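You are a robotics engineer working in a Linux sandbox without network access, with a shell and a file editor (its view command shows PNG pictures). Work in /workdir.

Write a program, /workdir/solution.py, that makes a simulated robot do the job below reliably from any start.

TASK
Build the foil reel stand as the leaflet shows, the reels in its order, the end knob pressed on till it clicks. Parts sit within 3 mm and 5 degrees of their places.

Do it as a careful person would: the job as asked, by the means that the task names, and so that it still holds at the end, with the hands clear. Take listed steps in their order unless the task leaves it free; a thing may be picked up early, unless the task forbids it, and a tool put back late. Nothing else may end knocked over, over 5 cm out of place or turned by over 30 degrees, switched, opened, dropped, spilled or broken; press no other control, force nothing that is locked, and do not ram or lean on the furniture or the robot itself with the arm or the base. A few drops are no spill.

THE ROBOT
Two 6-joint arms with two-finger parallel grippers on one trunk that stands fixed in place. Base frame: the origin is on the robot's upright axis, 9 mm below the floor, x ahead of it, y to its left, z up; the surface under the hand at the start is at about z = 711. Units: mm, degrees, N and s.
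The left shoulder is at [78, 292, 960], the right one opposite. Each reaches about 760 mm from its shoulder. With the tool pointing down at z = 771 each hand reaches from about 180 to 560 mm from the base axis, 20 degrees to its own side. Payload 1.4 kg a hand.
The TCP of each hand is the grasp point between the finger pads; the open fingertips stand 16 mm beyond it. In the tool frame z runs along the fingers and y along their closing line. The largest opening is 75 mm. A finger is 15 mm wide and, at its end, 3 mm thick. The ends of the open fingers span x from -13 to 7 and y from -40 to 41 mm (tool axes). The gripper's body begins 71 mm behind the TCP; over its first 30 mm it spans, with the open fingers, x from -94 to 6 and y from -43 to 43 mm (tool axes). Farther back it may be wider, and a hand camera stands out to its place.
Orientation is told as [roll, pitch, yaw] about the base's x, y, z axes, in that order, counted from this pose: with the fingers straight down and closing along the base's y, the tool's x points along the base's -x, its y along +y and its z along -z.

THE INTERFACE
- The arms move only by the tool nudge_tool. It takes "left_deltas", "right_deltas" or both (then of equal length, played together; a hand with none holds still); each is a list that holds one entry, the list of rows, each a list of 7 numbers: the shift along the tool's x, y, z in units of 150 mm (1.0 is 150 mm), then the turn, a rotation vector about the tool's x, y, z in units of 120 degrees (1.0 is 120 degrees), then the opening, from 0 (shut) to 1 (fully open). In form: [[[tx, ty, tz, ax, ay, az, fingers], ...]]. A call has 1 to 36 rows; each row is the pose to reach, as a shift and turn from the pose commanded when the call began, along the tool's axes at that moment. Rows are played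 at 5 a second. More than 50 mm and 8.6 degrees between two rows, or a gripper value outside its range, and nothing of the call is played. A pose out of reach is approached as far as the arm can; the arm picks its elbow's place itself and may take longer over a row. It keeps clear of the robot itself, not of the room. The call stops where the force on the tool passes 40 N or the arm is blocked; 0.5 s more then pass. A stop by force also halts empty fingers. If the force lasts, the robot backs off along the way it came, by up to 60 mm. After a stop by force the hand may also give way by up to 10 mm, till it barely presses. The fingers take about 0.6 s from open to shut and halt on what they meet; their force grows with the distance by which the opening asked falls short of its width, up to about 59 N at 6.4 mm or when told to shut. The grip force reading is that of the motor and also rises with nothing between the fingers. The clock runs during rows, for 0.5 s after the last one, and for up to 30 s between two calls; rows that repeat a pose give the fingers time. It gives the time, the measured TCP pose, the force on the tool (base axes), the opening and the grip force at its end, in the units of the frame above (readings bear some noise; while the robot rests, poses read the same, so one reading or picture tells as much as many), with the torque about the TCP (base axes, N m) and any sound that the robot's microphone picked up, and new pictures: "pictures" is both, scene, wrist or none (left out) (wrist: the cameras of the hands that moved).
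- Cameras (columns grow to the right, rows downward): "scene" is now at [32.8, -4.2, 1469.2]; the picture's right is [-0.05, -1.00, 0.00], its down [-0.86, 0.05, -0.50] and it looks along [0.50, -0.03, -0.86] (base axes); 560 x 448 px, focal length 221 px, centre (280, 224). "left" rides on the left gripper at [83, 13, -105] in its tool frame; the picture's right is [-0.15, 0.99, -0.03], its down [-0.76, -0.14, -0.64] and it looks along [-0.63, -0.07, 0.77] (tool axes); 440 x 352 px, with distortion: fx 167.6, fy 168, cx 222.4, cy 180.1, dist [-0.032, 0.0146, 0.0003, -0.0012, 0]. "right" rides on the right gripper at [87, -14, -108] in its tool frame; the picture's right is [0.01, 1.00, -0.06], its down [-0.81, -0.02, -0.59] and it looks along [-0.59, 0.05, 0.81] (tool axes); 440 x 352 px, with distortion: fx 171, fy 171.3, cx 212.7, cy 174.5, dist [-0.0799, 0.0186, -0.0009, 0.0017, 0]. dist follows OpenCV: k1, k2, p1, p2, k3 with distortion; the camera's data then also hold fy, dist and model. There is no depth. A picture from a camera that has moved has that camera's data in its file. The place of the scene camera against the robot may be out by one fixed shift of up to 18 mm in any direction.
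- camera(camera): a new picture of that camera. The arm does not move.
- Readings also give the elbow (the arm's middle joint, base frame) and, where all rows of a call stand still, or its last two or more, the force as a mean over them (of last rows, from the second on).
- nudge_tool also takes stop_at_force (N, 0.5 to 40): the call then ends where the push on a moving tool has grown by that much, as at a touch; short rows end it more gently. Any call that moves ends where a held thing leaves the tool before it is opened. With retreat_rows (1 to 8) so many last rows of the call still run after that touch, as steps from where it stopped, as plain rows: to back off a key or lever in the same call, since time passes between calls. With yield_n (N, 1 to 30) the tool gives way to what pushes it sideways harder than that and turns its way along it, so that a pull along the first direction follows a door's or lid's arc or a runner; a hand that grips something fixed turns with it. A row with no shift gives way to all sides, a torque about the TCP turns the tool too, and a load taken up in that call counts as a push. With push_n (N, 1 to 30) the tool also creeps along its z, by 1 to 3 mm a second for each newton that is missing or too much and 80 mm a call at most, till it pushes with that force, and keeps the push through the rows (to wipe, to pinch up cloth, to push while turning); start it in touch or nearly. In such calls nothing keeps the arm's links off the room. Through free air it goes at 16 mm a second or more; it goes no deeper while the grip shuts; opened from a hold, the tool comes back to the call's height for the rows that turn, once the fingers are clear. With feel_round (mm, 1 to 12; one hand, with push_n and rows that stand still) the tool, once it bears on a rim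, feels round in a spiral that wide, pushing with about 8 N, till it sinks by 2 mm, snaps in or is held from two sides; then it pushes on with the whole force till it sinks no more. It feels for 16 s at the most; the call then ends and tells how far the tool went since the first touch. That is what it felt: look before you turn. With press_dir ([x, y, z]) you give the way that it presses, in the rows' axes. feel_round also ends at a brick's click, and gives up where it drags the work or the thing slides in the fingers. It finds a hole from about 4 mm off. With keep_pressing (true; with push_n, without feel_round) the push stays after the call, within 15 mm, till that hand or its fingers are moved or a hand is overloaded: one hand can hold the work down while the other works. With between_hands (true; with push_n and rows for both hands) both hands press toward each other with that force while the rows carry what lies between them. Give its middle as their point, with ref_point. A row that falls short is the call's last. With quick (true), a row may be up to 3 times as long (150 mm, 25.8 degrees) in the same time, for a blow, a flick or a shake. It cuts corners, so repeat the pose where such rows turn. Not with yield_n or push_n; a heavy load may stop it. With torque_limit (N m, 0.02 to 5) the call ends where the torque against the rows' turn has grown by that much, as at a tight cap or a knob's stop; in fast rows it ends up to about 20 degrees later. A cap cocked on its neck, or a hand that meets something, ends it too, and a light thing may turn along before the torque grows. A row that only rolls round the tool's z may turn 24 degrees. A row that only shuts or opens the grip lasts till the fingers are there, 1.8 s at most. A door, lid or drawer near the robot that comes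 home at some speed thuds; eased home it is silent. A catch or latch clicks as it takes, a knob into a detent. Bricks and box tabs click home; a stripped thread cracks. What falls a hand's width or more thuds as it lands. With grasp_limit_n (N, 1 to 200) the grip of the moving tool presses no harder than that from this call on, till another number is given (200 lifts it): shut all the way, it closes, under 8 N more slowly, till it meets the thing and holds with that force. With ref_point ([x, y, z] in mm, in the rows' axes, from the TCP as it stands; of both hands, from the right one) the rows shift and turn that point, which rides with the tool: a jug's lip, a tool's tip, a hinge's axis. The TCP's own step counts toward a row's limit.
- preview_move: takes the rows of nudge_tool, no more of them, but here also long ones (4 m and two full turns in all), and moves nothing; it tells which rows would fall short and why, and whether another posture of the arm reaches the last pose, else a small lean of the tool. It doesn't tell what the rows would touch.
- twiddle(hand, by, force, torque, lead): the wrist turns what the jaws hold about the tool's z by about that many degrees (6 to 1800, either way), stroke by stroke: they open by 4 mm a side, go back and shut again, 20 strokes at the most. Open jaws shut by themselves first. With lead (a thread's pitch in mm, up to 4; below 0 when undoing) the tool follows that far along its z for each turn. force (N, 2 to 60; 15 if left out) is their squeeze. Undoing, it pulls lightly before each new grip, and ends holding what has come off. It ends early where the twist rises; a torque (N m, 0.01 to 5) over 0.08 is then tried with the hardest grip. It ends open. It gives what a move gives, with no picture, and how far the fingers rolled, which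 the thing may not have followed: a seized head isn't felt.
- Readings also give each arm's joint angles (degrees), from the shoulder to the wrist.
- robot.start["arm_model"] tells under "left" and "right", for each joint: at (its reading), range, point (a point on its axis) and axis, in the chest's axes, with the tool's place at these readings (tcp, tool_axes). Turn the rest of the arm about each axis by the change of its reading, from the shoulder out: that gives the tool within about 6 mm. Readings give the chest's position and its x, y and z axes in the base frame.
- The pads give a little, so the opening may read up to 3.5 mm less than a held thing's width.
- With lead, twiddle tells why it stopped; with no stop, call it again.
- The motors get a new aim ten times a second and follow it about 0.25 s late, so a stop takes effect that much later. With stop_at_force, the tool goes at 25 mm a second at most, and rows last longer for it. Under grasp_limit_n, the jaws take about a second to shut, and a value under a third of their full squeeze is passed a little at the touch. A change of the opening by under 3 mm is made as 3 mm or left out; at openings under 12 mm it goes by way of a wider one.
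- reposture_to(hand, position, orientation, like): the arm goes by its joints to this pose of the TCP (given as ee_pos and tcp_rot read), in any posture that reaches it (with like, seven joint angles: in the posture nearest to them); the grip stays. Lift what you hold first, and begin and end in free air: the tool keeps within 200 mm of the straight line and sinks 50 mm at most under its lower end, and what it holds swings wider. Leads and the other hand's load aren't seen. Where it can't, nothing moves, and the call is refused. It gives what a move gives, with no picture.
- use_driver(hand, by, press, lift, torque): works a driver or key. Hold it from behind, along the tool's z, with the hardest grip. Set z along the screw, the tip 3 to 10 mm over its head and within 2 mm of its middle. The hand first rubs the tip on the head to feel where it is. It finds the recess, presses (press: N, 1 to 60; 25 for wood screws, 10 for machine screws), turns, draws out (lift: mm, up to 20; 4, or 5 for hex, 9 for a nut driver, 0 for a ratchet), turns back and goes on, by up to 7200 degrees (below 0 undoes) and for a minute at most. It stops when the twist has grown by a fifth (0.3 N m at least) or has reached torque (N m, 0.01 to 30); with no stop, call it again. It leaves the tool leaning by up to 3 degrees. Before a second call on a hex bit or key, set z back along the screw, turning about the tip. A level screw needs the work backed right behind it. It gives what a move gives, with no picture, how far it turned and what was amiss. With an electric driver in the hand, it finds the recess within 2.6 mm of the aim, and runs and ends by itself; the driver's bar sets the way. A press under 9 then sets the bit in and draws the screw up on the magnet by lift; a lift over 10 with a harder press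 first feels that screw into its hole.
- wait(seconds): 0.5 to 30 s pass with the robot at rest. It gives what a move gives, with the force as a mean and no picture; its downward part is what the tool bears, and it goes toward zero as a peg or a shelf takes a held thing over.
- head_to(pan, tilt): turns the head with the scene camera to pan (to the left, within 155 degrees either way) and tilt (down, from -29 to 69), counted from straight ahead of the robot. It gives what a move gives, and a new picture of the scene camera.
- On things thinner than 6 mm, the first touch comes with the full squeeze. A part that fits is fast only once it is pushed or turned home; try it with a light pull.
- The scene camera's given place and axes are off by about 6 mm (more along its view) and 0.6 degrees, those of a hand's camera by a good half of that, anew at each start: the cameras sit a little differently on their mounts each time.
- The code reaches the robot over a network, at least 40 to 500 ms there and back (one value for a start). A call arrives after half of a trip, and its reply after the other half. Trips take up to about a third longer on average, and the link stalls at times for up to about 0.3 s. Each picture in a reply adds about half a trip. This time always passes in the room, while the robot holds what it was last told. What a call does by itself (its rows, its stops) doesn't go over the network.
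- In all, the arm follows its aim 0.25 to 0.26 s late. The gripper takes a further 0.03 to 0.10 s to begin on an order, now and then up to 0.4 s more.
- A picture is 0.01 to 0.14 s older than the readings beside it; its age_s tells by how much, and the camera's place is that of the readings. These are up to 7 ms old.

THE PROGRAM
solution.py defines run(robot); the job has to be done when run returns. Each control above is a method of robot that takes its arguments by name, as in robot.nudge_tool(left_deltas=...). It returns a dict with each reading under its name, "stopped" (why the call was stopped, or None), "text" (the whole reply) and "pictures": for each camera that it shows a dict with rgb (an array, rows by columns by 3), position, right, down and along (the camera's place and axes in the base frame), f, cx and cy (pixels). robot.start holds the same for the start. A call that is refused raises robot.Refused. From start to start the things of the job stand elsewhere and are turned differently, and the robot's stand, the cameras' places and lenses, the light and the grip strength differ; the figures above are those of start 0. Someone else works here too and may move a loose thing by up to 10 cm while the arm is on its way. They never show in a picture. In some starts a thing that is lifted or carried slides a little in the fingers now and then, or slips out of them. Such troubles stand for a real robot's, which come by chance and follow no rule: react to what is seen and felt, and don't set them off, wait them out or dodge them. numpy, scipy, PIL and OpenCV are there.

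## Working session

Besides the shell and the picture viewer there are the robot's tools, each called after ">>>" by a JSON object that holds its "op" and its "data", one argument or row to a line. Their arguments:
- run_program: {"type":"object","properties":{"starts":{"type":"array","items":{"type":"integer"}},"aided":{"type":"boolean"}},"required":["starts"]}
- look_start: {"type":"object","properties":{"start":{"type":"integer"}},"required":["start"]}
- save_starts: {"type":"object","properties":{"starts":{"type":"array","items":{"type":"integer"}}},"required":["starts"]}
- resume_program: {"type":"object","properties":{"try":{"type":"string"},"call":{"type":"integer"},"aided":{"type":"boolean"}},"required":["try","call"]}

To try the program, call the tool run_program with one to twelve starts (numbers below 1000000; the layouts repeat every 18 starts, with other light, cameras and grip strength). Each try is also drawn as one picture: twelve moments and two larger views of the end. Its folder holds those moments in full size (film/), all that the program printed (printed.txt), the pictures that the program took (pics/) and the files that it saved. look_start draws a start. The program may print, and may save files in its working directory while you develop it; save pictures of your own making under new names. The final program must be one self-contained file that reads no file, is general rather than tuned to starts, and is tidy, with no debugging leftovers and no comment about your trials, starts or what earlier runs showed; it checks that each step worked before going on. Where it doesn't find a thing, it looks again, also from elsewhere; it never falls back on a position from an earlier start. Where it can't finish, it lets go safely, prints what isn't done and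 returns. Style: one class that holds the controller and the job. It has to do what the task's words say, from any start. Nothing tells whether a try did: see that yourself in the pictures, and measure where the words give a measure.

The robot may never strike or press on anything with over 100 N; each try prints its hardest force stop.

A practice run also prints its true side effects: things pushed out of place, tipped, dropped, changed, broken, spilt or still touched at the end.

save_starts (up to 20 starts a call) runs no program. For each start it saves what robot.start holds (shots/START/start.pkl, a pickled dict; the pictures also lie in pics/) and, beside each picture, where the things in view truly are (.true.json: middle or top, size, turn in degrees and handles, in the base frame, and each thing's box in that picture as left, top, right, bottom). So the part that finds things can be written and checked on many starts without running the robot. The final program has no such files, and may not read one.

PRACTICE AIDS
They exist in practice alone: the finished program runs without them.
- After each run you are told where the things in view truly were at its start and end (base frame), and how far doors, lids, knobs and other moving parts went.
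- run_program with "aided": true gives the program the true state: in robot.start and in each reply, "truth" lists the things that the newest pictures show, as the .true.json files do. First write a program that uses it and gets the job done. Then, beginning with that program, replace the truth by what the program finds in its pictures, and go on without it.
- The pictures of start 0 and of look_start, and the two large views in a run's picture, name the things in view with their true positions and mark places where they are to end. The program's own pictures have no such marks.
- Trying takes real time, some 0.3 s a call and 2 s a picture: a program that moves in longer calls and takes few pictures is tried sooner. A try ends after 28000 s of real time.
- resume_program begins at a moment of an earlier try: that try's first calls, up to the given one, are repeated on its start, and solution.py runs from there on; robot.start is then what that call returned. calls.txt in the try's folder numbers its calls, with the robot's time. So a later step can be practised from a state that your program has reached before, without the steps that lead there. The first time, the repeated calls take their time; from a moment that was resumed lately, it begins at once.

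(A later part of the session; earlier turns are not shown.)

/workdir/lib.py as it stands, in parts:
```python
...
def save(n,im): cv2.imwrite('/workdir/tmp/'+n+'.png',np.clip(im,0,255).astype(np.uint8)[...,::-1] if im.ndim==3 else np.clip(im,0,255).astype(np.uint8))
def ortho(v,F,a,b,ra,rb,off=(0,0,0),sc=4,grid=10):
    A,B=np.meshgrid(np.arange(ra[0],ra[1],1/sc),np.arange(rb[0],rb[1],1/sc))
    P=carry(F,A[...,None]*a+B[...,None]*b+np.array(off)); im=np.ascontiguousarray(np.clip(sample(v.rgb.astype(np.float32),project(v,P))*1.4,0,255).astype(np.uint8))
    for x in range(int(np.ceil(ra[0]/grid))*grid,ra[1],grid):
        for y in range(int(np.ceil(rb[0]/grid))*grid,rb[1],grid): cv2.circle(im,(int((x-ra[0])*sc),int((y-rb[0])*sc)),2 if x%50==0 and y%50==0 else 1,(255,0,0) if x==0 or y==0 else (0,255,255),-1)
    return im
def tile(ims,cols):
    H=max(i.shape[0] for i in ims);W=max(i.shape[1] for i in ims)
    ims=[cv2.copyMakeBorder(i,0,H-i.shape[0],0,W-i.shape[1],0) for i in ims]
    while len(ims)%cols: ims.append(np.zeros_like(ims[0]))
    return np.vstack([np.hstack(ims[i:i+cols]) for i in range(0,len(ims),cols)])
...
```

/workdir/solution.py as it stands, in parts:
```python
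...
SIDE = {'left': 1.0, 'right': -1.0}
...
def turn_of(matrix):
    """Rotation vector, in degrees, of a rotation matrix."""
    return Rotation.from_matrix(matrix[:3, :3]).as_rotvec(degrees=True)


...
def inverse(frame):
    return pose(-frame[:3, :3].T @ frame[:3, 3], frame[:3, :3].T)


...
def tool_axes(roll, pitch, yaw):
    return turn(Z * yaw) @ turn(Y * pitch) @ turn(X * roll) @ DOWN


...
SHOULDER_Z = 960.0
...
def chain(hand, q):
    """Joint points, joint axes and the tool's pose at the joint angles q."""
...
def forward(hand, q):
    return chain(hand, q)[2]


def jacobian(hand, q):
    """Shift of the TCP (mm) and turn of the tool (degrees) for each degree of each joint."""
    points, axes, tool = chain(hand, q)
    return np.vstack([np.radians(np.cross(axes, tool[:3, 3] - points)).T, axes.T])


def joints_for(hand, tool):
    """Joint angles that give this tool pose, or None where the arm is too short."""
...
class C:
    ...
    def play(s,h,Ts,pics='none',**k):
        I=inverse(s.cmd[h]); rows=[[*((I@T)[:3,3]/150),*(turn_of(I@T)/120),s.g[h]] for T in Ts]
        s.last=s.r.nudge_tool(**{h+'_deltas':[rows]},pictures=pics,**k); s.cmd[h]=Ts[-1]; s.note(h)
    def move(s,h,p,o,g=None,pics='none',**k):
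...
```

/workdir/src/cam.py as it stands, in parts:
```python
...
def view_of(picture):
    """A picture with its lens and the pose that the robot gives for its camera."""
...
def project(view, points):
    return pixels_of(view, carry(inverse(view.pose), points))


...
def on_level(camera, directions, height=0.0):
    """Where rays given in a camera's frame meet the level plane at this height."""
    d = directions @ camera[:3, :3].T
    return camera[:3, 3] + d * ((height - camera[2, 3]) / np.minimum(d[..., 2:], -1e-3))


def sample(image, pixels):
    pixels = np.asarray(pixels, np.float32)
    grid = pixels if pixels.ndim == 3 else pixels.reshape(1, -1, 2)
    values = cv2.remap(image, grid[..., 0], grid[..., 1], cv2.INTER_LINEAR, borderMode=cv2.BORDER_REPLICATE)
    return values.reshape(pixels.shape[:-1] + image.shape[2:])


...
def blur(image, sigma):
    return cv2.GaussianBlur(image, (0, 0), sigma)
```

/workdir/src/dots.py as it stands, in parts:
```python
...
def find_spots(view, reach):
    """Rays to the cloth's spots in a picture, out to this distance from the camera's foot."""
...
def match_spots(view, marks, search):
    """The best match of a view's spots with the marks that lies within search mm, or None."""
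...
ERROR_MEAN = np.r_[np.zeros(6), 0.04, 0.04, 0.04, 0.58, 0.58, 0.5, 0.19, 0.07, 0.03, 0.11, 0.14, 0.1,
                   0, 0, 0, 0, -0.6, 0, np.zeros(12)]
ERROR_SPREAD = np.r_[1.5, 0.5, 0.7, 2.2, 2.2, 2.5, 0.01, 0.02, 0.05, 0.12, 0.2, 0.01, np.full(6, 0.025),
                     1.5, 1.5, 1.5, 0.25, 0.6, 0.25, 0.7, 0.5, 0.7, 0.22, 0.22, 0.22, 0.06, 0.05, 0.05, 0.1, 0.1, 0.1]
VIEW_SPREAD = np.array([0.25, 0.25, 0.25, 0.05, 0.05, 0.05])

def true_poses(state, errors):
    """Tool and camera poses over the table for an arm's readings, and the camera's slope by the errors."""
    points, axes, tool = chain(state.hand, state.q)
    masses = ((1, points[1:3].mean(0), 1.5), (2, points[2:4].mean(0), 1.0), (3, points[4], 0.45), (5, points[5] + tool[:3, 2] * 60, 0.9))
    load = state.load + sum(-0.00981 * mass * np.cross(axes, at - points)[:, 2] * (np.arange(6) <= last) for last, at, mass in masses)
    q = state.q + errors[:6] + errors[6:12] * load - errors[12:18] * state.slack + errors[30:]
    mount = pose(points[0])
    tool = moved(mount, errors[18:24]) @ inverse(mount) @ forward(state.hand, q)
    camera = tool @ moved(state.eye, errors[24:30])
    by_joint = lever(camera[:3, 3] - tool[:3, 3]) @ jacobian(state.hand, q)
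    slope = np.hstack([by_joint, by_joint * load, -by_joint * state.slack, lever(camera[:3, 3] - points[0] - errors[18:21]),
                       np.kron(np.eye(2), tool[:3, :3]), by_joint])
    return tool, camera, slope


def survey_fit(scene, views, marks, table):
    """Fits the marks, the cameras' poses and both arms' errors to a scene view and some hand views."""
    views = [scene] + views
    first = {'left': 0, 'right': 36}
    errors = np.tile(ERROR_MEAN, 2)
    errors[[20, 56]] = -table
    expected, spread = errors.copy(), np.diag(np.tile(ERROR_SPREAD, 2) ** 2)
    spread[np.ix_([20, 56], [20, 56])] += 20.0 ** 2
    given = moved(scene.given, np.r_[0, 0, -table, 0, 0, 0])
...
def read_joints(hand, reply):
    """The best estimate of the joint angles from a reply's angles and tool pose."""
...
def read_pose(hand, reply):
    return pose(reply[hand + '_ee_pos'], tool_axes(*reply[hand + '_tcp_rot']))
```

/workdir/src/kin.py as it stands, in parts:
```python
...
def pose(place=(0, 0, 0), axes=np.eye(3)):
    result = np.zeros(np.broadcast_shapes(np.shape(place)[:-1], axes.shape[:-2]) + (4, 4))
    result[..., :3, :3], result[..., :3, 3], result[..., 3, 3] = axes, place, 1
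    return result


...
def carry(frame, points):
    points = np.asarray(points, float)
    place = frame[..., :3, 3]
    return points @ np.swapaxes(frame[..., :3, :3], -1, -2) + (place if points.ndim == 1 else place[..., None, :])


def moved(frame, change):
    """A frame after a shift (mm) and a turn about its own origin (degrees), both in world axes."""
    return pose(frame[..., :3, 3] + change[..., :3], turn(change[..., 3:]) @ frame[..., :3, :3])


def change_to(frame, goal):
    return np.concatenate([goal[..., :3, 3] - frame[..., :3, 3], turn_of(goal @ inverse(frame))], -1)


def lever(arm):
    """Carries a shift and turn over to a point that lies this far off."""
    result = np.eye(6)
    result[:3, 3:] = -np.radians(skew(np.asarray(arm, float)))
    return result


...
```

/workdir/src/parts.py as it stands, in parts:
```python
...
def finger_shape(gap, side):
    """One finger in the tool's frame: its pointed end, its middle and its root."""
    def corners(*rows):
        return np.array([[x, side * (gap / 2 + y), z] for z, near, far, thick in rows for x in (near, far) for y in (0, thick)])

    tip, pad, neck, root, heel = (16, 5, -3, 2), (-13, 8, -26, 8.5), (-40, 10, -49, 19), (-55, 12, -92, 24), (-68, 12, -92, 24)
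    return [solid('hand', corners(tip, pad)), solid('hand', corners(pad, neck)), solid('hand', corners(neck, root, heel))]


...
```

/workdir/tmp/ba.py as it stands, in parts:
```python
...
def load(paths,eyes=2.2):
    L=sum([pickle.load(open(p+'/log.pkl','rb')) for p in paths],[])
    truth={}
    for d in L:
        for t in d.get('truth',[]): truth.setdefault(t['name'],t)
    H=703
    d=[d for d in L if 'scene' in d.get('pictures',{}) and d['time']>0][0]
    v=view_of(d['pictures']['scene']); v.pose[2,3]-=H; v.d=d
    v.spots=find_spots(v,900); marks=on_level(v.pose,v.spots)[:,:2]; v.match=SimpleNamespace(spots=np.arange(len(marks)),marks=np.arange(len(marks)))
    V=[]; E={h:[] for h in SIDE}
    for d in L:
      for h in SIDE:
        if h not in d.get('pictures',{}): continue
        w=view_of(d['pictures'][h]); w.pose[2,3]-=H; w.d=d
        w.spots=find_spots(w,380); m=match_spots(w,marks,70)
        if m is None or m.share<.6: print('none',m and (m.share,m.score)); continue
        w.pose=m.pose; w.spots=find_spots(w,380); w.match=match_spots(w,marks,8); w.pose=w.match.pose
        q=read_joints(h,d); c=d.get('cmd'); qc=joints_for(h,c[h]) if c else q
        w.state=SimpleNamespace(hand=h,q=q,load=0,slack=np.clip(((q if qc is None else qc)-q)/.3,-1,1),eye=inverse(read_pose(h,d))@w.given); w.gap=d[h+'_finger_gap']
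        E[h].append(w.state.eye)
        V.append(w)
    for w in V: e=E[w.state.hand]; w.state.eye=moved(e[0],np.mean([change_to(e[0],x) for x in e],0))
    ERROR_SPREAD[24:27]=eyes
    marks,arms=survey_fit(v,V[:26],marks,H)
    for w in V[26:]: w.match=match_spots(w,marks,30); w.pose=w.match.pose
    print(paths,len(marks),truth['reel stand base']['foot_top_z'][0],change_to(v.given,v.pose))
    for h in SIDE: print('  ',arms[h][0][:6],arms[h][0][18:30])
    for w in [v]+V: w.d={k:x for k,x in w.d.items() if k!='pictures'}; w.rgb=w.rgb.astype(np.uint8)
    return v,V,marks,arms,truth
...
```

View /workdir/tmp/a.png

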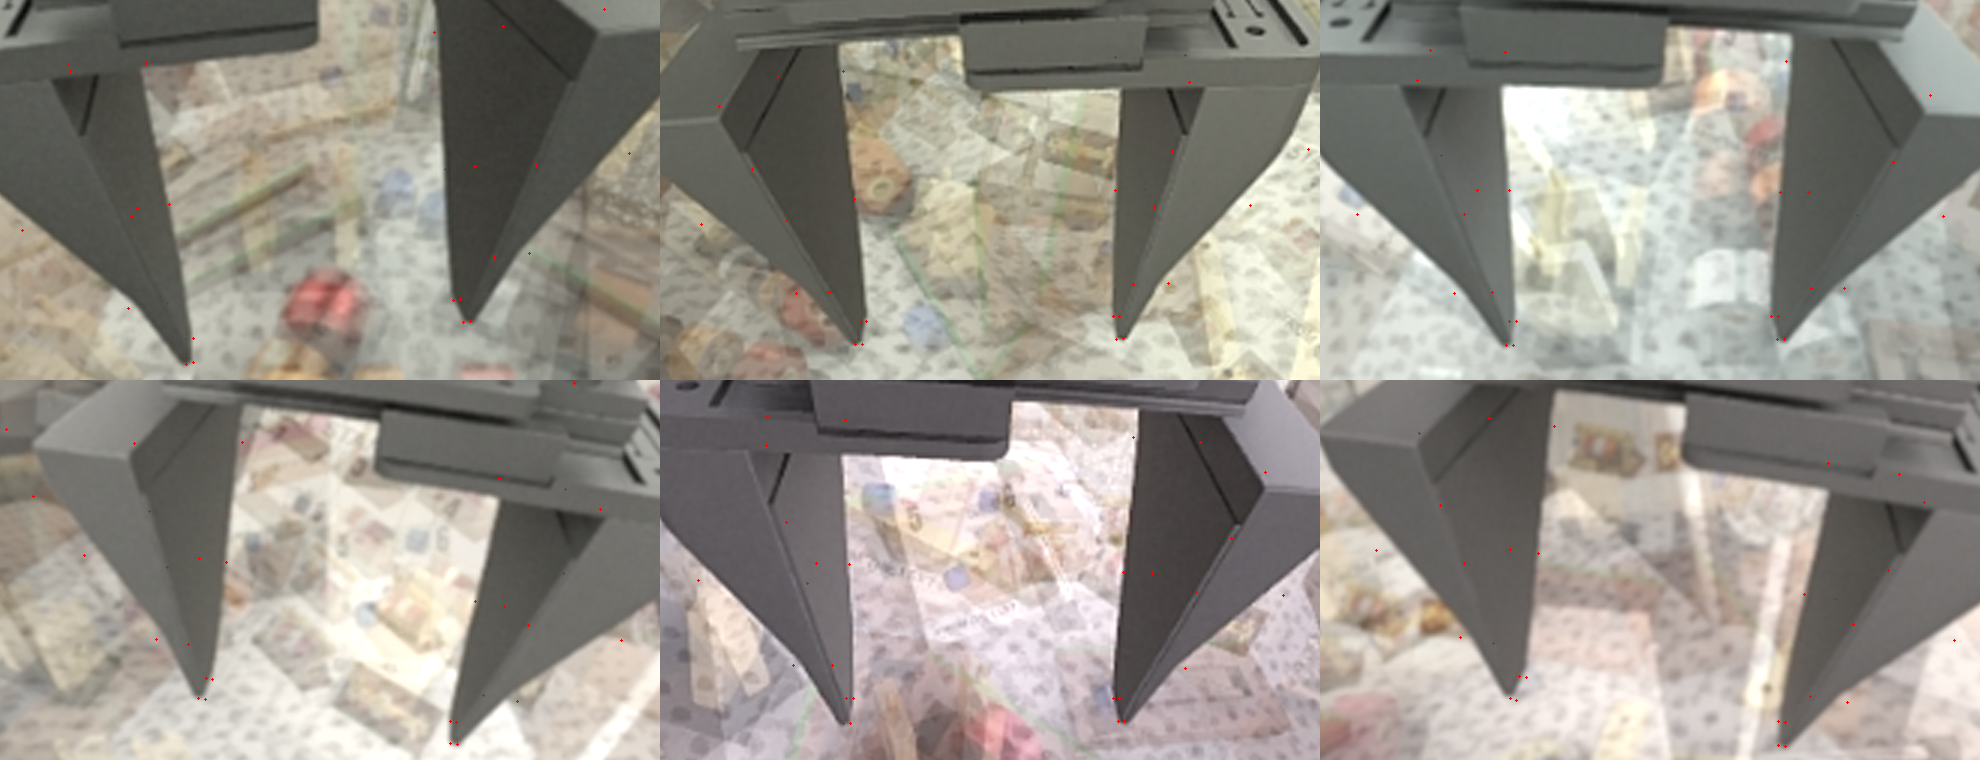

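```bash
cd /workdir && cat > tmp/t.py <<'EOF'
from lib import *
D=pickle.load(open('tmp/ba.pkl','rb')); R=[]
zs=np.array([14,11,8,4,0,-4,-8,-12,-16,-22,-28,-34,-40,-44.])
for s,(v,V,marks,arms,truth) in list(D.items()):
  for h in SIDE:
    W=[w for w in V if w.state.hand==h and w.gap>70]; w=W[0]
    tool,cam,_=true_poses(w.state,arms[h][0]); tool=w.pose@inverse(cam)@tool
    im=blur(np.mean([w.rgb for w in W],0).mean(2).astype(np.float32),.6); r=[]
    for sd in (1,-1):
      for x,y0,sg in ((np.interp(-zs,[-16,40],[5,10]),np.interp(-zs,[-16,8,40],[2,6,16]),1),(np.interp(-zs,[-16,40],[-3,-49]),zs*0,-1)):
        o=np.arange(-4,4,.05); P=np.stack(np.broadcast_arrays(x[:,None],sd*(37.5+y0[:,None]+o),zs[:,None]),-1)
        g=sample(im,project(w,carry(tool,P))); d=sg*cv2.GaussianBlur(np.gradient(g,axis=1),(61,1),8); r.append(y0+o[d.argmax(1)])
    R.append(r)
R=np.array(R); print(zs); print(np.median(R,0)); print(R.std(0))
EOF
./py tmp/t.py
```

```text
[ 14.  11.   8.   4.   0.  -4.  -8. -12. -16. -22. -28. -34. -40. -44.]
[[ 3.58  3.86  4.23  4.5   5.04  5.28  5.85  6.2   7.17  9.15 10.97 12.9  14.82 16.47]
 [-0.   -0.08 -0.15 -0.23 -0.38 -0.23  0.05  0.22  0.42  0.62  0.82  1.05  0.7   0.47]
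 [ 3.43  3.53  3.98  4.57  4.87  5.28  5.75  6.17  7.37  8.72 11.   12.62 14.8  16.22]
 [-0.28 -0.33 -0.45 -0.55 -0.48 -0.25 -0.03  0.1   0.27  0.6   0.87  1.15  1.25  0.15]]
[[0.36 0.73 0.9  0.29 0.43 0.26 0.48 0.35 0.59 0.91 0.48 0.66 0.72 0.67]
 [0.34 0.3  0.36 0.34 0.33 1.09 0.33 0.31 0.33 0.26 1.03 0.31 1.67 1.97]
 [0.43 0.38 0.35 0.47 0.28 0.34 0.32 0.42 1.3  0.53 0.4  0.55 0.58 0.61]
 [0.76 0.29 0.32 0.28 0.27 0.22 0.25 0.24 0.24 0.24 0.24 0.34 0.84 1.52]]
```

```bash
cd /workdir && cat > tmp/t.py <<'EOF'
from lib import *
D=pickle.load(open('tmp/ba.pkl','rb')); ims=[]
for s in (0,3):
    v=D[s][0]; v.pose=v.given
    ims.append(ortho(v,pose((0,0,893)),-Y,-X,(-450,450),(-300,150),sc=1,grid=50))
save('a',tile(ims,2))
for s in range(18):
    T={}
    for f in glob.glob(f'shots/{s}/pics/*.true.json'):
        d=json.load(open(f))
        for t in (d if isinstance(d,list) else d['things']): T[t['name']]=t
    print(s,*['%s %d,%d/%d'%(n.split()[-1 if n[-4:]!='reel' else 0][:5],*T[n]['centre'][:2],T[n]['yaw']) for n in ('reel stand base','stand cheek','red foil reel','blue end knob','steel spindle','top bar') if n in T])
EOF
./py tmp/t.py
```

```text
0 base 538,-98/-148 cheek 577,105/-101 red 409,58/-70 knob 354,-65/79 spind 314,-265/171 bar 514,-317/-2
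1 base 360,-303/-98 cheek 482,-1/-101 red 315,-51/77 knob 260,-175/-101 spind 222,-374/-12 bar 318,-507/155
2 base 575,-166/42 cheek 501,183/-76 red 369,70/-88 knob 370,-65/104 spind 418,-263/-166 bar 324,-92/114
3 base 499,123/88 cheek 463,316/-76 red 332,202/-75 knob 334,67/104 spind 384,-131/7 bar 504,-120/-30
4 base 445,-272/103 cheek 500,31/-101 red 333,-16/102 knob 278,-140/159 spind 239,-340/-11 bar 285,-296/-99
5 base 569,-137/133 cheek 606,92/-95 red 445,26/80 knob 403,-103/-95 spind 386,-305/-6 bar 559,-340/160
6 base 543,-124/-113 cheek 607,82/-102 red 439,36/-113 knob 382,-87/-102 spind 341,-286/170 bar 496,-393/-157
7 base 570,87/106 cheek 492,288/-76 red 360,175/20 knob 361,40/-76 spind 409,-158/-166 bar 574,-179/42
8 base 554,-326/-83 cheek 565,50/-94 red 405,-18/2 knob 366,-148/-94 spind 352,-351/177 bar 435,-247/80
9 base 523,21/-75 cheek 501,200/-85 red 354,107/73 knob 337,-27/175 spind 356,-230/-174 bar 581,-260/-65
10 base 610,-89/98 cheek 589,195/-85 red 442,101/79 knob 423,-33/-85 spind 441,-235/4 bar 508,-253/98
11 base 478,157/-85 cheek 450,297/-76 red 318,185/174 knob 320,50/104 spind 368,-149/13 bar 523,-82/-39
12 base 468,-243/-16 cheek 540,-39/-100 red 374,-90/81 knob 323,-215/80 spind 289,-417/-10 bar 409,-510/-162
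13 base 572,-132/-11 cheek 580,134/-87 red 429,48/102 knob 405,-86/93 spind 415,-289/-4 bar 345,-189/85
14 base 477,-119/-151 cheek 492,117/-90 red 338,37/-107 knob 309,-95/90 spind 310,-299/-1 bar 472,-325/168
15 base 508,-110/56 cheek 557,105/-104 red 387,64/-106 knob 327,-57/-104 spind 278,-255/-15 bar 360,-344/-93
16 base 484,-262/160 cheek 547,43/-99 red 382,-10/-109 knob 332,-136/81 spind 301,-338/-9 bar 265,-217/80
17 base 499,-58/-80 cheek 468,136/-92 red 312,56/-114 knob 283,-77/-90 spind 285,-280/-1 bar 417,-330/-16
```

View /workdir/tmp/a.png

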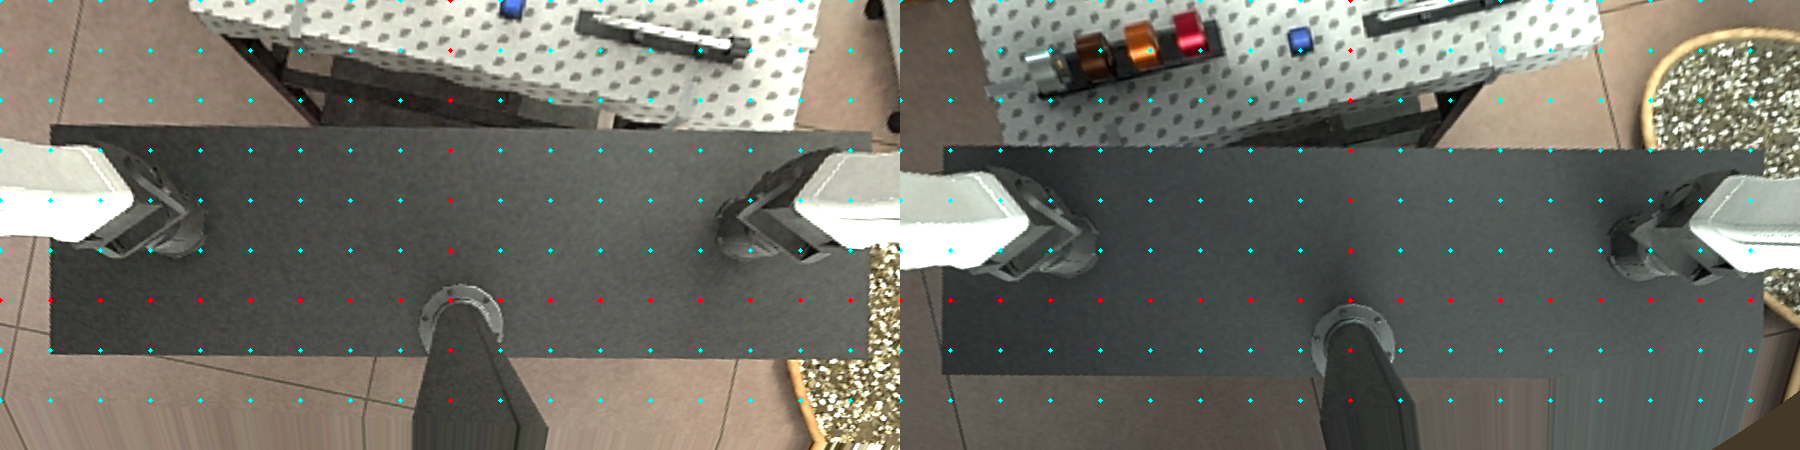

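```bash
cd /workdir && python3 - <<'EOF'
s=open('/workdir/src/dots.py').read()
a=s.index('def true_poses'); b=s.index('def survey_fit')
s=s[:a]+'''def joint_load(arm, q):
    """The torque (N m) that the arm's own weight and its burden put on each joint."""
    points, axes, tool = chain(arm.hand, q)
    masses = ((1, points[..., 1:3, :].mean(-2), 1.5), (2, points[..., 2:4, :].mean(-2), 1.0), (3, points[..., 4, :], 0.45),
              (5, points[..., 5, :] + tool[..., :3, 2] * 60, 0.9))
    return arm.load - sum(0.00981 * mass * np.cross(axes, at[..., None, :] - points)[..., 2] * (np.arange(6) <= last) for last, at, mass in masses)


def bend(arm, q, errors):
    """How far the true joint angles lie from the readings q."""
    return errors[:6] + errors[6:12] * joint_load(arm, q) - errors[12:18] * arm.slack + errors[30:]


def mount(hand, errors):
    """Takes poses from the frame of an arm's readings to that of the table."""
    shoulder = pose((60, 300 * SIDE[hand], SHOULDER_Z))
    return moved(shoulder, errors[18:24]) @ inverse(shoulder)


def true_poses(arm, errors):
    """Tool and camera poses over the table for an arm's readings, and the camera's slope by the errors."""
    q, foot = arm.q + bend(arm, arm.q, errors), mount(arm.hand, errors)
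    tool = foot @ forward(arm.hand, q)
    camera = tool @ moved(arm.eye, errors[24:30])
    by_joint = lever(camera[:3, 3] - tool[:3, 3]) @ jacobian(arm.hand, q)
    slope = np.hstack([by_joint, by_joint * joint_load(arm, arm.q), -by_joint * arm.slack,
                       lever(camera[:3, 3] - carry(foot, chain(arm.hand, q)[0][0])), np.kron(np.eye(2), tool[:3, :3]), by_joint])
    return tool, camera, slope


'''+s[b:]
s=s.replace('0.25, 0.6, 0.25, 0.7, 0.5, 0.7,','0.25, 0.6, 0.25, 2.2, 2.2, 2.2,')
open('/workdir/src/dots.py','w').write(s)
s=open('/workdir/src/parts.py').read()
s=s.replace('(16, 5, -3, 2), (-13, 8, -26, 8.5), (-40, 10, -49, 19), (-55, 12, -92, 24), (-68, 12, -92, 24)','(16, 5, -3, 3.2), (-13, 8, -26, 6.5), (-40, 10, -49, 15.5), (-55, 12, -92, 23), (-68, 12, -92, 23)')
open('/workdir/src/parts.py','w').write(s)
EOF
cat > src/job.py <<'EOF'


TABLE = 711.0
STIFFNESS = np.radians([80.0, 80, 80, 10, 10, 10])
LAG = np.array([[0.42, 1.2, 0.9, 1.05, 1.1, 0.85], [-0.42, -1.3, -1.2, -1.15, -1.1, -0.85]])
PARK = (250, 450, 1000, 0, -10, 20)
SURVEY = ((340, 330, 920, 0, 5, 25), (470, 290, 900, 20, 10, -100), (390, 220, 890, -20, -10, -60),
          (340, 150, 930, -15, -15, 15), (450, 70, 910, 0, -30, -15), (350, 50, 890, 10, 5, -115))


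def posture(hand, values):
    """Joint angles for a place and orientation that are given for the left hand."""
    x, y, z, roll, pitch, yaw = np.array(values) * SIDE[hand] ** np.array([0, 1, 0, 1, 0, 1])
    return joints_for(hand, pose((x, y, z), tool_axes(roll, pitch, yaw)))


def spread_out(corners, count):
    """So many points, evenly spaced along a path through joint space; the first is its start."""
    corners = np.asarray(corners)
    length = np.r_[0, np.cumsum(norm(np.diff(corners, axis=0), axis=1) + 1e-6)]
    return np.stack([np.interp(np.linspace(0, length[-1], count), length, column) for column in corners.T], 1)


class Builder:
    """Controls both arms and builds the stand."""

    def __init__(self, robot):
        self.robot, self.things, self.marks, self.clicks = robot, {}, None, 0
        self.arms = {}
        for hand in SIDE:
            q = read_joints(hand, robot.start)
            self.arms[hand] = SimpleNamespace(
                hand=hand, q=q, aim=q, load=np.zeros(6), slack=np.zeros(6), lag=LAG.copy(), opening=75.0, gap=75.0, held=None,
                eye=inverse(read_pose(hand, robot.start)) @ view_of(robot.start['pictures'][hand]).given,
                errors=ERROR_MEAN - TABLE * (np.arange(36) == 20), seen_at=q)

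    def read(self, reply, paths={}):
        self.reply = reply
        for hand, arm in self.arms.items():
            q = read_joints(hand, reply)
            for step in np.diff([arm.q, *paths.get(hand, ()), q], axis=0):
                arm.slack = np.clip(arm.slack + step / ERROR_MEAN[12:18], -1, 1)
            arm.q, arm.gap = q, reply[hand + '_finger_gap']

    def play(self, aims, paths={}, pictures='none', **options):
        for hand, rows in aims.items():
            arm = self.arms[hand]
            steps = inverse(forward(hand, arm.aim)) @ forward(hand, np.asarray(rows))
            options[hand + '_deltas'] = [np.c_[steps[:, :3, 3] / 150, turn_of(steps) / 120, np.full(len(rows), arm.opening / 75)].tolist()]
        self.read(self.robot.nudge_tool(pictures=pictures, **options), paths)
        for hand, rows in aims.items():
            self.arms[hand].aim = rows[-1]

    def swing(self, routes, pictures='none'):
        count = 2
        while True:
            paths = {hand: spread_out([self.arms[hand].aim, *route], count) for hand, route in routes.items()}
            steps = np.vstack([change_to(forward(hand, path[:-1]), forward(hand, path[1:])) for hand, path in paths.items()])
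            if norm(steps[:, :3], axis=1).max() < 40 and norm(steps[:, 3:], axis=1).max() < 8:
                break
            count += 1
        self.play({hand: np.vstack([path[1:], path[-1], path[-1]]) for hand, path in paths.items()}, pictures=pictures)

    def survey(self):
        self.swing({hand: [posture(hand, PARK)] for hand in SIDE})
        self.read(self.robot.head_to(pan=0, tilt=60))
        scene = view_of(self.reply['pictures']['scene'])
        scene.pose[2, 3] -= TABLE
        scene.spots = find_spots(scene, 900)
        marks = on_level(scene.pose, scene.spots)[:, :2]
        scene.match = SimpleNamespace(spots=np.arange(len(marks)), marks=np.arange(len(marks)))
        views = []
        for stops in zip(SURVEY, SURVEY[::-1]):
            self.swing({hand: [posture(hand, stop)] for hand, stop in zip(SIDE, stops)}, 'wrist')
            for hand, arm in self.arms.items():
                view = view_of(self.reply['pictures'][hand])
                view.state, view.pose = SimpleNamespace(**vars(arm)), true_poses(arm, arm.errors)[1]
                for search in (70, 8):
                    view.spots = find_spots(view, 380)
                    view.match = match_spots(view, marks, search)
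                    if view.match is None or view.match.share < 0.6:
                        print('no match', hand, stops, view.match and (view.match.share, view.match.score))
                        break
                    view.pose = view.match.pose
                else:
                    views.append(view)
        self.marks, found = survey_fit(scene, views, marks, TABLE)
        for hand, arm in self.arms.items():
            arm.errors, arm.doubt = found[hand]
        self.scene, self.views = scene, views
EOF
cat > build.py <<'EOF'
import sys,os
s=''.join(open(f'/workdir/src/{f}.py').read() for f in 'kin cam dots parts fit find leaf plan job'.split() if os.path.exists(f'/workdir/src/{f}.py'))
for f in sys.argv[1:]: s+='\n\n'+(open(f).read() if f.endswith('.py') else f)
open('/workdir/solution.py','w').write(s); compile(s,'solution.py','exec'); print(s.count('\n'),'lines')
EOF
cat > tmp/d1.py <<'EOF'
import pickle
def run(robot):
    b=Builder(robot); b.survey(); b.robot=None; b.reply=None
    for v in [b.scene]+b.views: v.rgb=v.rgb.astype(np.uint8)
    print(len(b.marks),len(b.views),[round(norm(change_to(true_poses(v.state,b.arms[v.state.hand].errors)[1],v.pose)[:3]),1) for v in b.views])
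    pickle.dump(vars(b),open('survey.pkl','wb'))
    import os; print(os.getcwd(),os.path.exists('/workdir/tmp/ba.pkl'))
EOF
python3 build.py tmp/d1.py
```

```text
735 lines
```

>>> {"op": "run_program", "data": {
  "starts": [0,1,2,3,4,5,6,7,8]
}}

```text
start 0: the program ran to its end; ended at 29 s after 8 calls; force stops 0; side effects: none; picture: runs/007_start0/film.png
truly, at the start (base frame, mm): reel stand base middle [538.0, -98.0, 726.0], turned -148.0 degrees; stand cheek middle [590.0, 173.0, 770.0], turned -101.0 degrees; stand cheek middle [577.0, 105.0, 770.0], turned -101.0 degrees; copper foil reel middle [421.0, 119.0, 745.0], turned -68.0 degrees; silver foil reel middle [446.0, 241.0, 745.0], turned 78.0 degrees; red foil reel middle [409.0, 58.0, 745.0], turned -70.0 degrees; dark foil reel middle [434.0, 180.0, 745.0], turned -70.0 degrees; steel spindle middle [314.0, -265.0, 731.0], turned 171.0 degrees; top bar middle [514.0, -317.0, 720.0], turned -2.0 degrees; blue end knob middle [354.0, -65.0, 728.0], turned 79.0 degrees
truly, at the end (base frame, mm): reel stand base middle [538.0, -98.0, 726.0], turned -148.0 degrees; stand cheek middle [577.0, 105.0, 770.0], turned -101.0 degrees; copper foil reel middle [421.0, 119.0, 745.0], turned -68.0 degrees; silver foil reel middle [446.0, 241.0, 745.0], turned 78.0 degrees; red foil reel middle [409.0, 58.0, 745.0], turned -70.0 degrees; dark foil reel middle [434.0, 180.0, 745.0], turned -70.0 degrees; steel spindle middle [314.0, -265.0, 731.0], turned 171.0 degrees; top bar middle [514.0, -317.0, 720.0], turned -2.0 degrees; blue end knob middle [354.0, -65.0, 728.0], turned 79.0 degrees
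260 12 [np.float64(0.2), np.float64(0.3), np.float64(0.3), np.float64(0.5), np.float64(0.1), np.float64(0.3), np.float64(0.3), np.float64(0.2), np.float64(0.3), np.float64(0.2), np.float64(0.3), np.float64(0.3)]
/workdir/runs/007_start0 True

start 1: the program ran to its end; ended at 30 s after 8 calls; force stops 0; side effects: none; picture: runs/007_start1/film.png
truly, at the start (base frame, mm): reel stand base middle [360.0, -303.0, 725.0], turned -98.0 degrees; stand cheek middle [494.0, 63.0, 768.0], turned -101.0 degrees; stand cheek middle [482.0, -1.0, 768.0], turned -101.0 degrees; copper foil reel middle [326.0, 10.0, 744.0], turned 141.0 degrees; silver foil reel middle [350.0, 132.0, 744.0], turned -116.0 degrees; red foil reel middle [315.0, -51.0, 744.0], turned 77.0 degrees; dark foil reel middle [338.0, 71.0, 744.0], turned 141.0 degrees; steel spindle middle [222.0, -374.0, 731.0], turned -12.0 degrees; top bar middle [318.0, -507.0, 720.0], turned 155.0 degrees; blue end knob middle [260.0, -175.0, 727.0], turned -101.0 degrees; leaflet middle [670.0, -303.0, 846.0], turned -119.0 degrees
truly, at the end (base frame, mm): reel stand base middle [360.0, -303.0, 725.0], turned -98.0 degrees; stand cheek middle [494.0, 63.0, 768.0], turned -101.0 degrees; stand cheek middle [482.0, -1.0, 768.0], turned -101.0 degrees; copper foil reel middle [326.0, 10.0, 744.0], turned 141.0 degrees; silver foil reel middle [350.0, 132.0, 744.0], turned -116.0 degrees; red foil reel middle [315.0, -51.0, 744.0], turned 77.0 degrees; dark foil reel middle [338.0, 71.0, 744.0], turned 141.0 degrees; steel spindle middle [222.0, -374.0, 731.0], turned -12.0 degrees; top bar middle [318.0, -507.0, 720.0], turned 155.0 degrees; blue end knob middle [260.0, -175.0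, 727.0], turned -101.0 degrees; leaflet middle [670.0, -303.0, 846.0], turned -119.0 degrees
348 12 [np.float64(0.4), np.float64(0.2), np.float64(0.6), np.float64(0.6), np.float64(0.3), np.float64(0.4), np.float64(0.3), np.float64(0.3), np.float64(0.3), np.float64(0.5), np.float64(0.5), np.float64(0.2)]
/workdir/runs/007_start1 True

start 2: the program ran to its end; ended at 29 s after 8 calls; force stops 0; side effects: none; picture: runs/007_start2/film.png
truly, at the start (base frame, mm): reel stand base middle [575.0, -166.0, 710.0], turned 42.0 degrees; stand cheek middle [485.0, 250.0, 754.0], turned -76.0 degrees; stand cheek middle [501.0, 183.0, 754.0], turned -76.0 degrees; red foil reel middle [369.0, 70.0, 729.0], turned -88.0 degrees; silver foil reel middle [325.0, 251.0, 729.0], turned -98.0 degrees; copper foil reel middle [354.0, 130.0, 729.0], turned -88.0 degrees; dark foil reel middle [339.0, 191.0, 729.0], turned -88.0 degrees; steel spindle middle [418.0, -263.0, 716.0], turned -166.0 degrees; top bar middle [324.0, -92.0, 704.0], turned 114.0 degrees; blue end knob middle [370.0, -65.0, 712.0], turned 104.0 degrees
truly, at the end (base frame, mm): reel stand base middle [575.0, -166.0, 710.0], turned 42.0 degrees; stand cheek middle [485.0, 250.0, 754.0], turned -76.0 degrees; stand cheek middle [501.0, 183.0, 754.0], turned -76.0 degrees; red foil reel middle [369.0, 70.0, 729.0], turned -88.0 degrees; silver foil reel middle [325.0, 251.0, 729.0], turned -98.0 degrees; copper foil reel middle [354.0, 130.0, 729.0], turned -88.0 degrees; dark foil reel middle [339.0, 191.0, 729.0], turned -88.0 degrees; steel spindle middle [418.0, -263.0, 716.0], turned -166.0 degrees; top bar middle [324.0, -92.0, 704.0], turned 114.0 degrees; blue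 end knob middle [370.0, -65.0, 712.0], turned 104.0 degrees; leaflet middle [778.0, 73.0, 839.0], turned -75.0 degrees
325 12 [np.float64(0.4), np.float64(0.2), np.float64(0.3), np.float64(0.3), np.float64(0.3), np.float64(0.2), np.float64(0.2), np.float64(0.2), np.float64(0.4), np.float64(0.1), np.float64(0.5), np.float64(0.2)]
/workdir/runs/007_start2 True

start 3: the program ran to its end; ended at 35 s after 8 calls; force stops 0; side effects: none; picture: runs/007_start3/film.png
truly, at the start (base frame, mm): reel stand base middle [499.0, 123.0, 716.0], turned 88.0 degrees; stand cheek middle [447.0, 383.0, 760.0], turned -76.0 degrees; stand cheek middle [463.0, 316.0, 760.0], turned -76.0 degrees; red foil reel middle [332.0, 202.0, 735.0], turned -75.0 degrees; silver foil reel middle [287.0, 383.0, 735.0], turned -74.0 degrees; copper foil reel middle [317.0, 262.0, 735.0], turned -74.0 degrees; dark foil reel middle [302.0, 323.0, 735.0], turned -74.0 degrees; steel spindle middle [384.0, -131.0, 722.0], turned 7.0 degrees; top bar middle [504.0, -120.0, 710.0], turned -30.0 degrees; blue end knob middle [334.0, 67.0, 718.0], turned 104.0 degrees
truly, at the end (base frame, mm): reel stand base middle [499.0, 123.0, 716.0], turned 88.0 degrees; red foil reel middle [332.0, 202.0, 735.0], turned -75.0 degrees; silver foil reel middle [287.0, 383.0, 735.0], turned -74.0 degrees; copper foil reel middle [317.0, 262.0, 735.0], turned -74.0 degrees; dark foil reel middle [302.0, 323.0, 735.0], turned -74.0 degrees; steel spindle middle [384.0, -131.0, 722.0], turned 7.0 degrees; top bar middle [504.0, -120.0, 710.0], turned -30.0 degrees; blue end knob middle [334.0, 67.0, 718.0], turned 104.0 degrees; leaflet middle [744.0, 181.0, 835.0], turned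 -71.0 degrees
312 12 [np.float64(0.3), np.float64(0.2), np.float64(0.2), np.float64(0.4), np.float64(0.3), np.float64(0.2), np.float64(0.3), np.float64(0.3), np.float64(0.3), np.float64(0.2), np.float64(0.4), np.float64(0.1)]
/workdir/runs/007_start3 True

start 4: the program ran to its end; ended at 30 s after 8 calls; force stops 0; side effects: none; picture: runs/007_start4/film.png
truly, at the start (base frame, mm): reel stand base middle [445.0, -272.0, 722.0], turned 103.0 degrees; stand cheek middle [513.0, 100.0, 767.0], turned -101.0 degrees; stand cheek middle [500.0, 31.0, 767.0], turned -101.0 degrees; copper foil reel middle [344.0, 45.0, 741.0], turned 71.0 degrees; silver foil reel middle [368.0, 167.0, 741.0], turned -104.0 degrees; red foil reel middle [333.0, -16.0, 741.0], turned 102.0 degrees; dark foil reel middle [356.0, 106.0, 741.0], turned 71.0 degrees; steel spindle middle [239.0, -340.0, 728.0], turned -11.0 degrees; top bar middle [285.0, -296.0, 716.0], turned -99.0 degrees; blue end knob middle [278.0, -140.0, 724.0], turned 159.0 degrees; leaflet middle [711.0, -241.0, 841.0], turned -109.0 degrees
truly, at the end (base frame, mm): reel stand base middle [445.0, -272.0, 722.0], turned 103.0 degrees; stand cheek middle [513.0, 100.0, 767.0], turned -101.0 degrees; stand cheek middle [500.0, 31.0, 767.0], turned -101.0 degrees; copper foil reel middle [344.0, 45.0, 741.0], turned 71.0 degrees; silver foil reel middle [368.0, 167.0, 741.0], turned -104.0 degrees; red foil reel middle [333.0, -16.0, 741.0], turned 102.0 degrees; dark foil reel middle [356.0, 106.0, 741.0], turned 71.0 degrees; steel spindle middle [239.0, -340.0, 728.0], turned -11.0 degrees; top bar middle [285.0, -296.0, 716.0], turned -99.0 degrees; blue end knob middle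 [278.0, -140.0, 724.0], turned 159.0 degrees; leaflet middle [711.0, -241.0, 841.0], turned -109.0 degrees
337 12 [np.float64(0.4), np.float64(0.1), np.float64(0.3), np.float64(0.4), np.float64(0.5), np.float64(0.3), np.float64(0.2), np.float64(0.5), np.float64(0.5), np.float64(0.4), np.float64(0.6), np.float64(0.2)]
/workdir/runs/007_start4 True

start 5: the program ran to its end; ended at 30 s after 8 calls; force stops 0; side effects: none; picture: runs/007_start5/film.png
truly, at the start (base frame, mm): reel stand base middle [569.0, -137.0, 713.0], turned 133.0 degrees; stand cheek middle [612.0, 159.0, 755.0], turned -95.0 degrees; stand cheek middle [606.0, 92.0, 755.0], turned -95.0 degrees; copper foil reel middle [450.0, 88.0, 731.0], turned 80.0 degrees; silver foil reel middle [461.0, 211.0, 731.0], turned 87.0 degrees; red foil reel middle [445.0, 26.0, 731.0], turned 80.0 degrees; dark foil reel middle [456.0, 150.0, 731.0], turned 80.0 degrees; steel spindle middle [386.0, -305.0, 718.0], turned -6.0 degrees; top bar middle [559.0, -340.0, 707.0], turned 160.0 degrees; blue end knob middle [403.0, -103.0, 714.0], turned -95.0 degrees
truly, at the end (base frame, mm): reel stand base middle [569.0, -137.0, 713.0], turned 133.0 degrees; copper foil reel middle [450.0, 88.0, 731.0], turned 80.0 degrees; silver foil reel middle [461.0, 211.0, 731.0], turned 87.0 degrees; red foil reel middle [445.0, 26.0, 731.0], turned 80.0 degrees; dark foil reel middle [456.0, 150.0, 731.0], turned 80.0 degrees; steel spindle middle [386.0, -305.0, 718.0], turned -6.0 degrees; top bar middle [559.0, -340.0, 707.0], turned 160.0 degrees; blue end knob middle [403.0, -103.0, 714.0], turned -95.0 degrees
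211 12 [np.float64(0.5), np.float64(0.1), np.float64(0.3), np.float64(0.3), np.float64(0.4), np.float64(0.2), np.float64(0.3), np.float64(0.4), np.float64(0.5), np.float64(0.1), np.float64(0.5), np.float64(0.4)]
/workdir/runs/007_start5 True

start 6: the program ran to its end; ended at 31 s after 8 calls; force stops 0; side effects: none; picture: runs/007_start6/film.png
truly, at the start (base frame, mm): reel stand base middle [543.0, -124.0, 709.0], turned -113.0 degrees; stand cheek middle [620.0, 148.0, 752.0], turned -102.0 degrees; stand cheek middle [607.0, 82.0, 752.0], turned -102.0 degrees; red foil reel middle [439.0, 36.0, 727.0], turned -113.0 degrees; silver foil reel middle [477.0, 218.0, 727.0], turned 74.0 degrees; copper foil reel middle [451.0, 97.0, 727.0], turned -113.0 degrees; dark foil reel middle [464.0, 158.0, 727.0], turned -113.0 degrees; steel spindle middle [341.0, -286.0, 714.0], turned 170.0 degrees; top bar middle [496.0, -393.0, 703.0], turned -157.0 degrees; blue end knob middle [382.0, -87.0, 711.0], turned -102.0 degrees
truly, at the end (base frame, mm): reel stand base middle [543.0, -124.0, 709.0], turned -113.0 degrees; stand cheek middle [607.0, 82.0, 752.0], turned -102.0 degrees; red foil reel middle [439.0, 36.0, 727.0], turned -113.0 degrees; silver foil reel middle [477.0, 218.0, 727.0], turned 74.0 degrees; copper foil reel middle [451.0, 97.0, 727.0], turned -113.0 degrees; dark foil reel middle [464.0, 158.0, 727.0], turned -113.0 degrees; steel spindle middle [341.0, -286.0, 714.0], turned 170.0 degrees; top bar middle [496.0, -393.0, 703.0], turned -157.0 degrees; blue end knob middle [382.0, -87.0, 711.0], turned -102.0 degrees
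266 12 [np.float64(0.4), np.float64(0.3), np.float64(0.3), np.float64(0.1), np.float64(0.4), np.float64(0.1), np.float64(0.4), np.float64(0.6), np.float64(0.3), np.float64(0.2), np.float64(0.4), np.float64(0.3)]
/workdir/runs/007_start6 True

start 7: the program ran to its end; ended at 29 s after 8 calls; force stops 0; side effects: none; picture: runs/007_start7/film.png
truly, at the start (base frame, mm): reel stand base middle [570.0, 87.0, 716.0], turned 106.0 degrees; stand cheek middle [476.0, 354.0, 759.0], turned -76.0 degrees; stand cheek middle [492.0, 288.0, 759.0], turned -76.0 degrees; copper foil reel middle [345.0, 235.0, 735.0], turned 20.0 degrees; silver foil reel middle [316.0, 356.0, 735.0], turned 7.0 degrees; red foil reel middle [360.0, 175.0, 735.0], turned 20.0 degrees; dark foil reel middle [331.0, 296.0, 735.0], turned 20.0 degrees; steel spindle middle [409.0, -158.0, 722.0], turned -166.0 degrees; top bar middle [574.0, -179.0, 710.0], turned 42.0 degrees; blue end knob middle [361.0, 40.0, 718.0], turned -76.0 degrees
truly, at the end (base frame, mm): reel stand base middle [570.0, 87.0, 716.0], turned 106.0 degrees; copper foil reel middle [345.0, 235.0, 735.0], turned 20.0 degrees; silver foil reel middle [316.0, 356.0, 735.0], turned 7.0 degrees; red foil reel middle [360.0, 175.0, 735.0], turned 20.0 degrees; dark foil reel middle [331.0, 296.0, 735.0], turned 20.0 degrees; steel spindle middle [409.0, -158.0, 722.0], turned -166.0 degrees; top bar middle [574.0, -179.0, 710.0], turned 42.0 degrees; blue end knob middle [361.0, 40.0, 718.0], turned -76.0 degrees; leaflet middle [738.0, 240.0, 845.0], turned -80.0 degrees
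234 12 [np.float64(0.4), np.float64(0.3), np.float64(0.5), np.float64(0.4), np.float64(0.4), np.float64(0.2), np.float64(0.3), np.float64(0.2), np.float64(0.2), np.float64(0.3), np.float64(0.1), np.float64(0.2)]
/workdir/runs/007_start7 True

start 8: the program ran to its end; ended at 29 s after 8 calls; force stops 0; side effects: none; picture: runs/007_start8/film.png
truly, at the start (base frame, mm): reel stand base middle [554.0, -326.0, 721.0], turned -83.0 degrees; stand cheek middle [570.0, 117.0, 765.0], turned -94.0 degrees; stand cheek middle [565.0, 50.0, 765.0], turned -94.0 degrees; copper foil reel middle [410.0, 43.0, 740.0], turned 2.0 degrees; silver foil reel middle [418.0, 167.0, 740.0], turned -10.0 degrees; red foil reel middle [405.0, -18.0, 740.0], turned 2.0 degrees; dark foil reel middle [414.0, 105.0, 740.0], turned 2.0 degrees; steel spindle middle [352.0, -351.0, 727.0], turned 177.0 degrees; top bar middle [435.0, -247.0, 715.0], turned 80.0 degrees; blue end knob middle [366.0, -148.0, 723.0], turned -94.0 degrees
truly, at the end (base frame, mm): reel stand base middle [554.0, -326.0, 721.0], turned -83.0 degrees; stand cheek middle [570.0, 117.0, 765.0], turned -94.0 degrees; stand cheek middle [565.0, 50.0, 765.0], turned -94.0 degrees; copper foil reel middle [410.0, 43.0, 740.0], turned 2.0 degrees; silver foil reel middle [418.0, 167.0, 740.0], turned -10.0 degrees; red foil reel middle [405.0, -18.0, 740.0], turned 2.0 degrees; dark foil reel middle [414.0, 105.0, 740.0], turned 2.0 degrees; steel spindle middle [352.0, -351.0, 727.0], turned 177.0 degrees; top bar middle [435.0, -247.0, 715.0], turned 80.0 degrees; blue end knob middle [366.0, -148.0, 723.0], turned -94.0 degrees
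294 12 [np.float64(0.2), np.float64(0.7), np.float64(0.2), np.float64(0.4), np.float64(0.1), np.float64(0.2), np.float64(0.2), np.float64(0.4), np.float64(0.2), np.float64(0.3), np.float64(0.2), np.float64(0.4)]
/workdir/runs/007_start8 True
```

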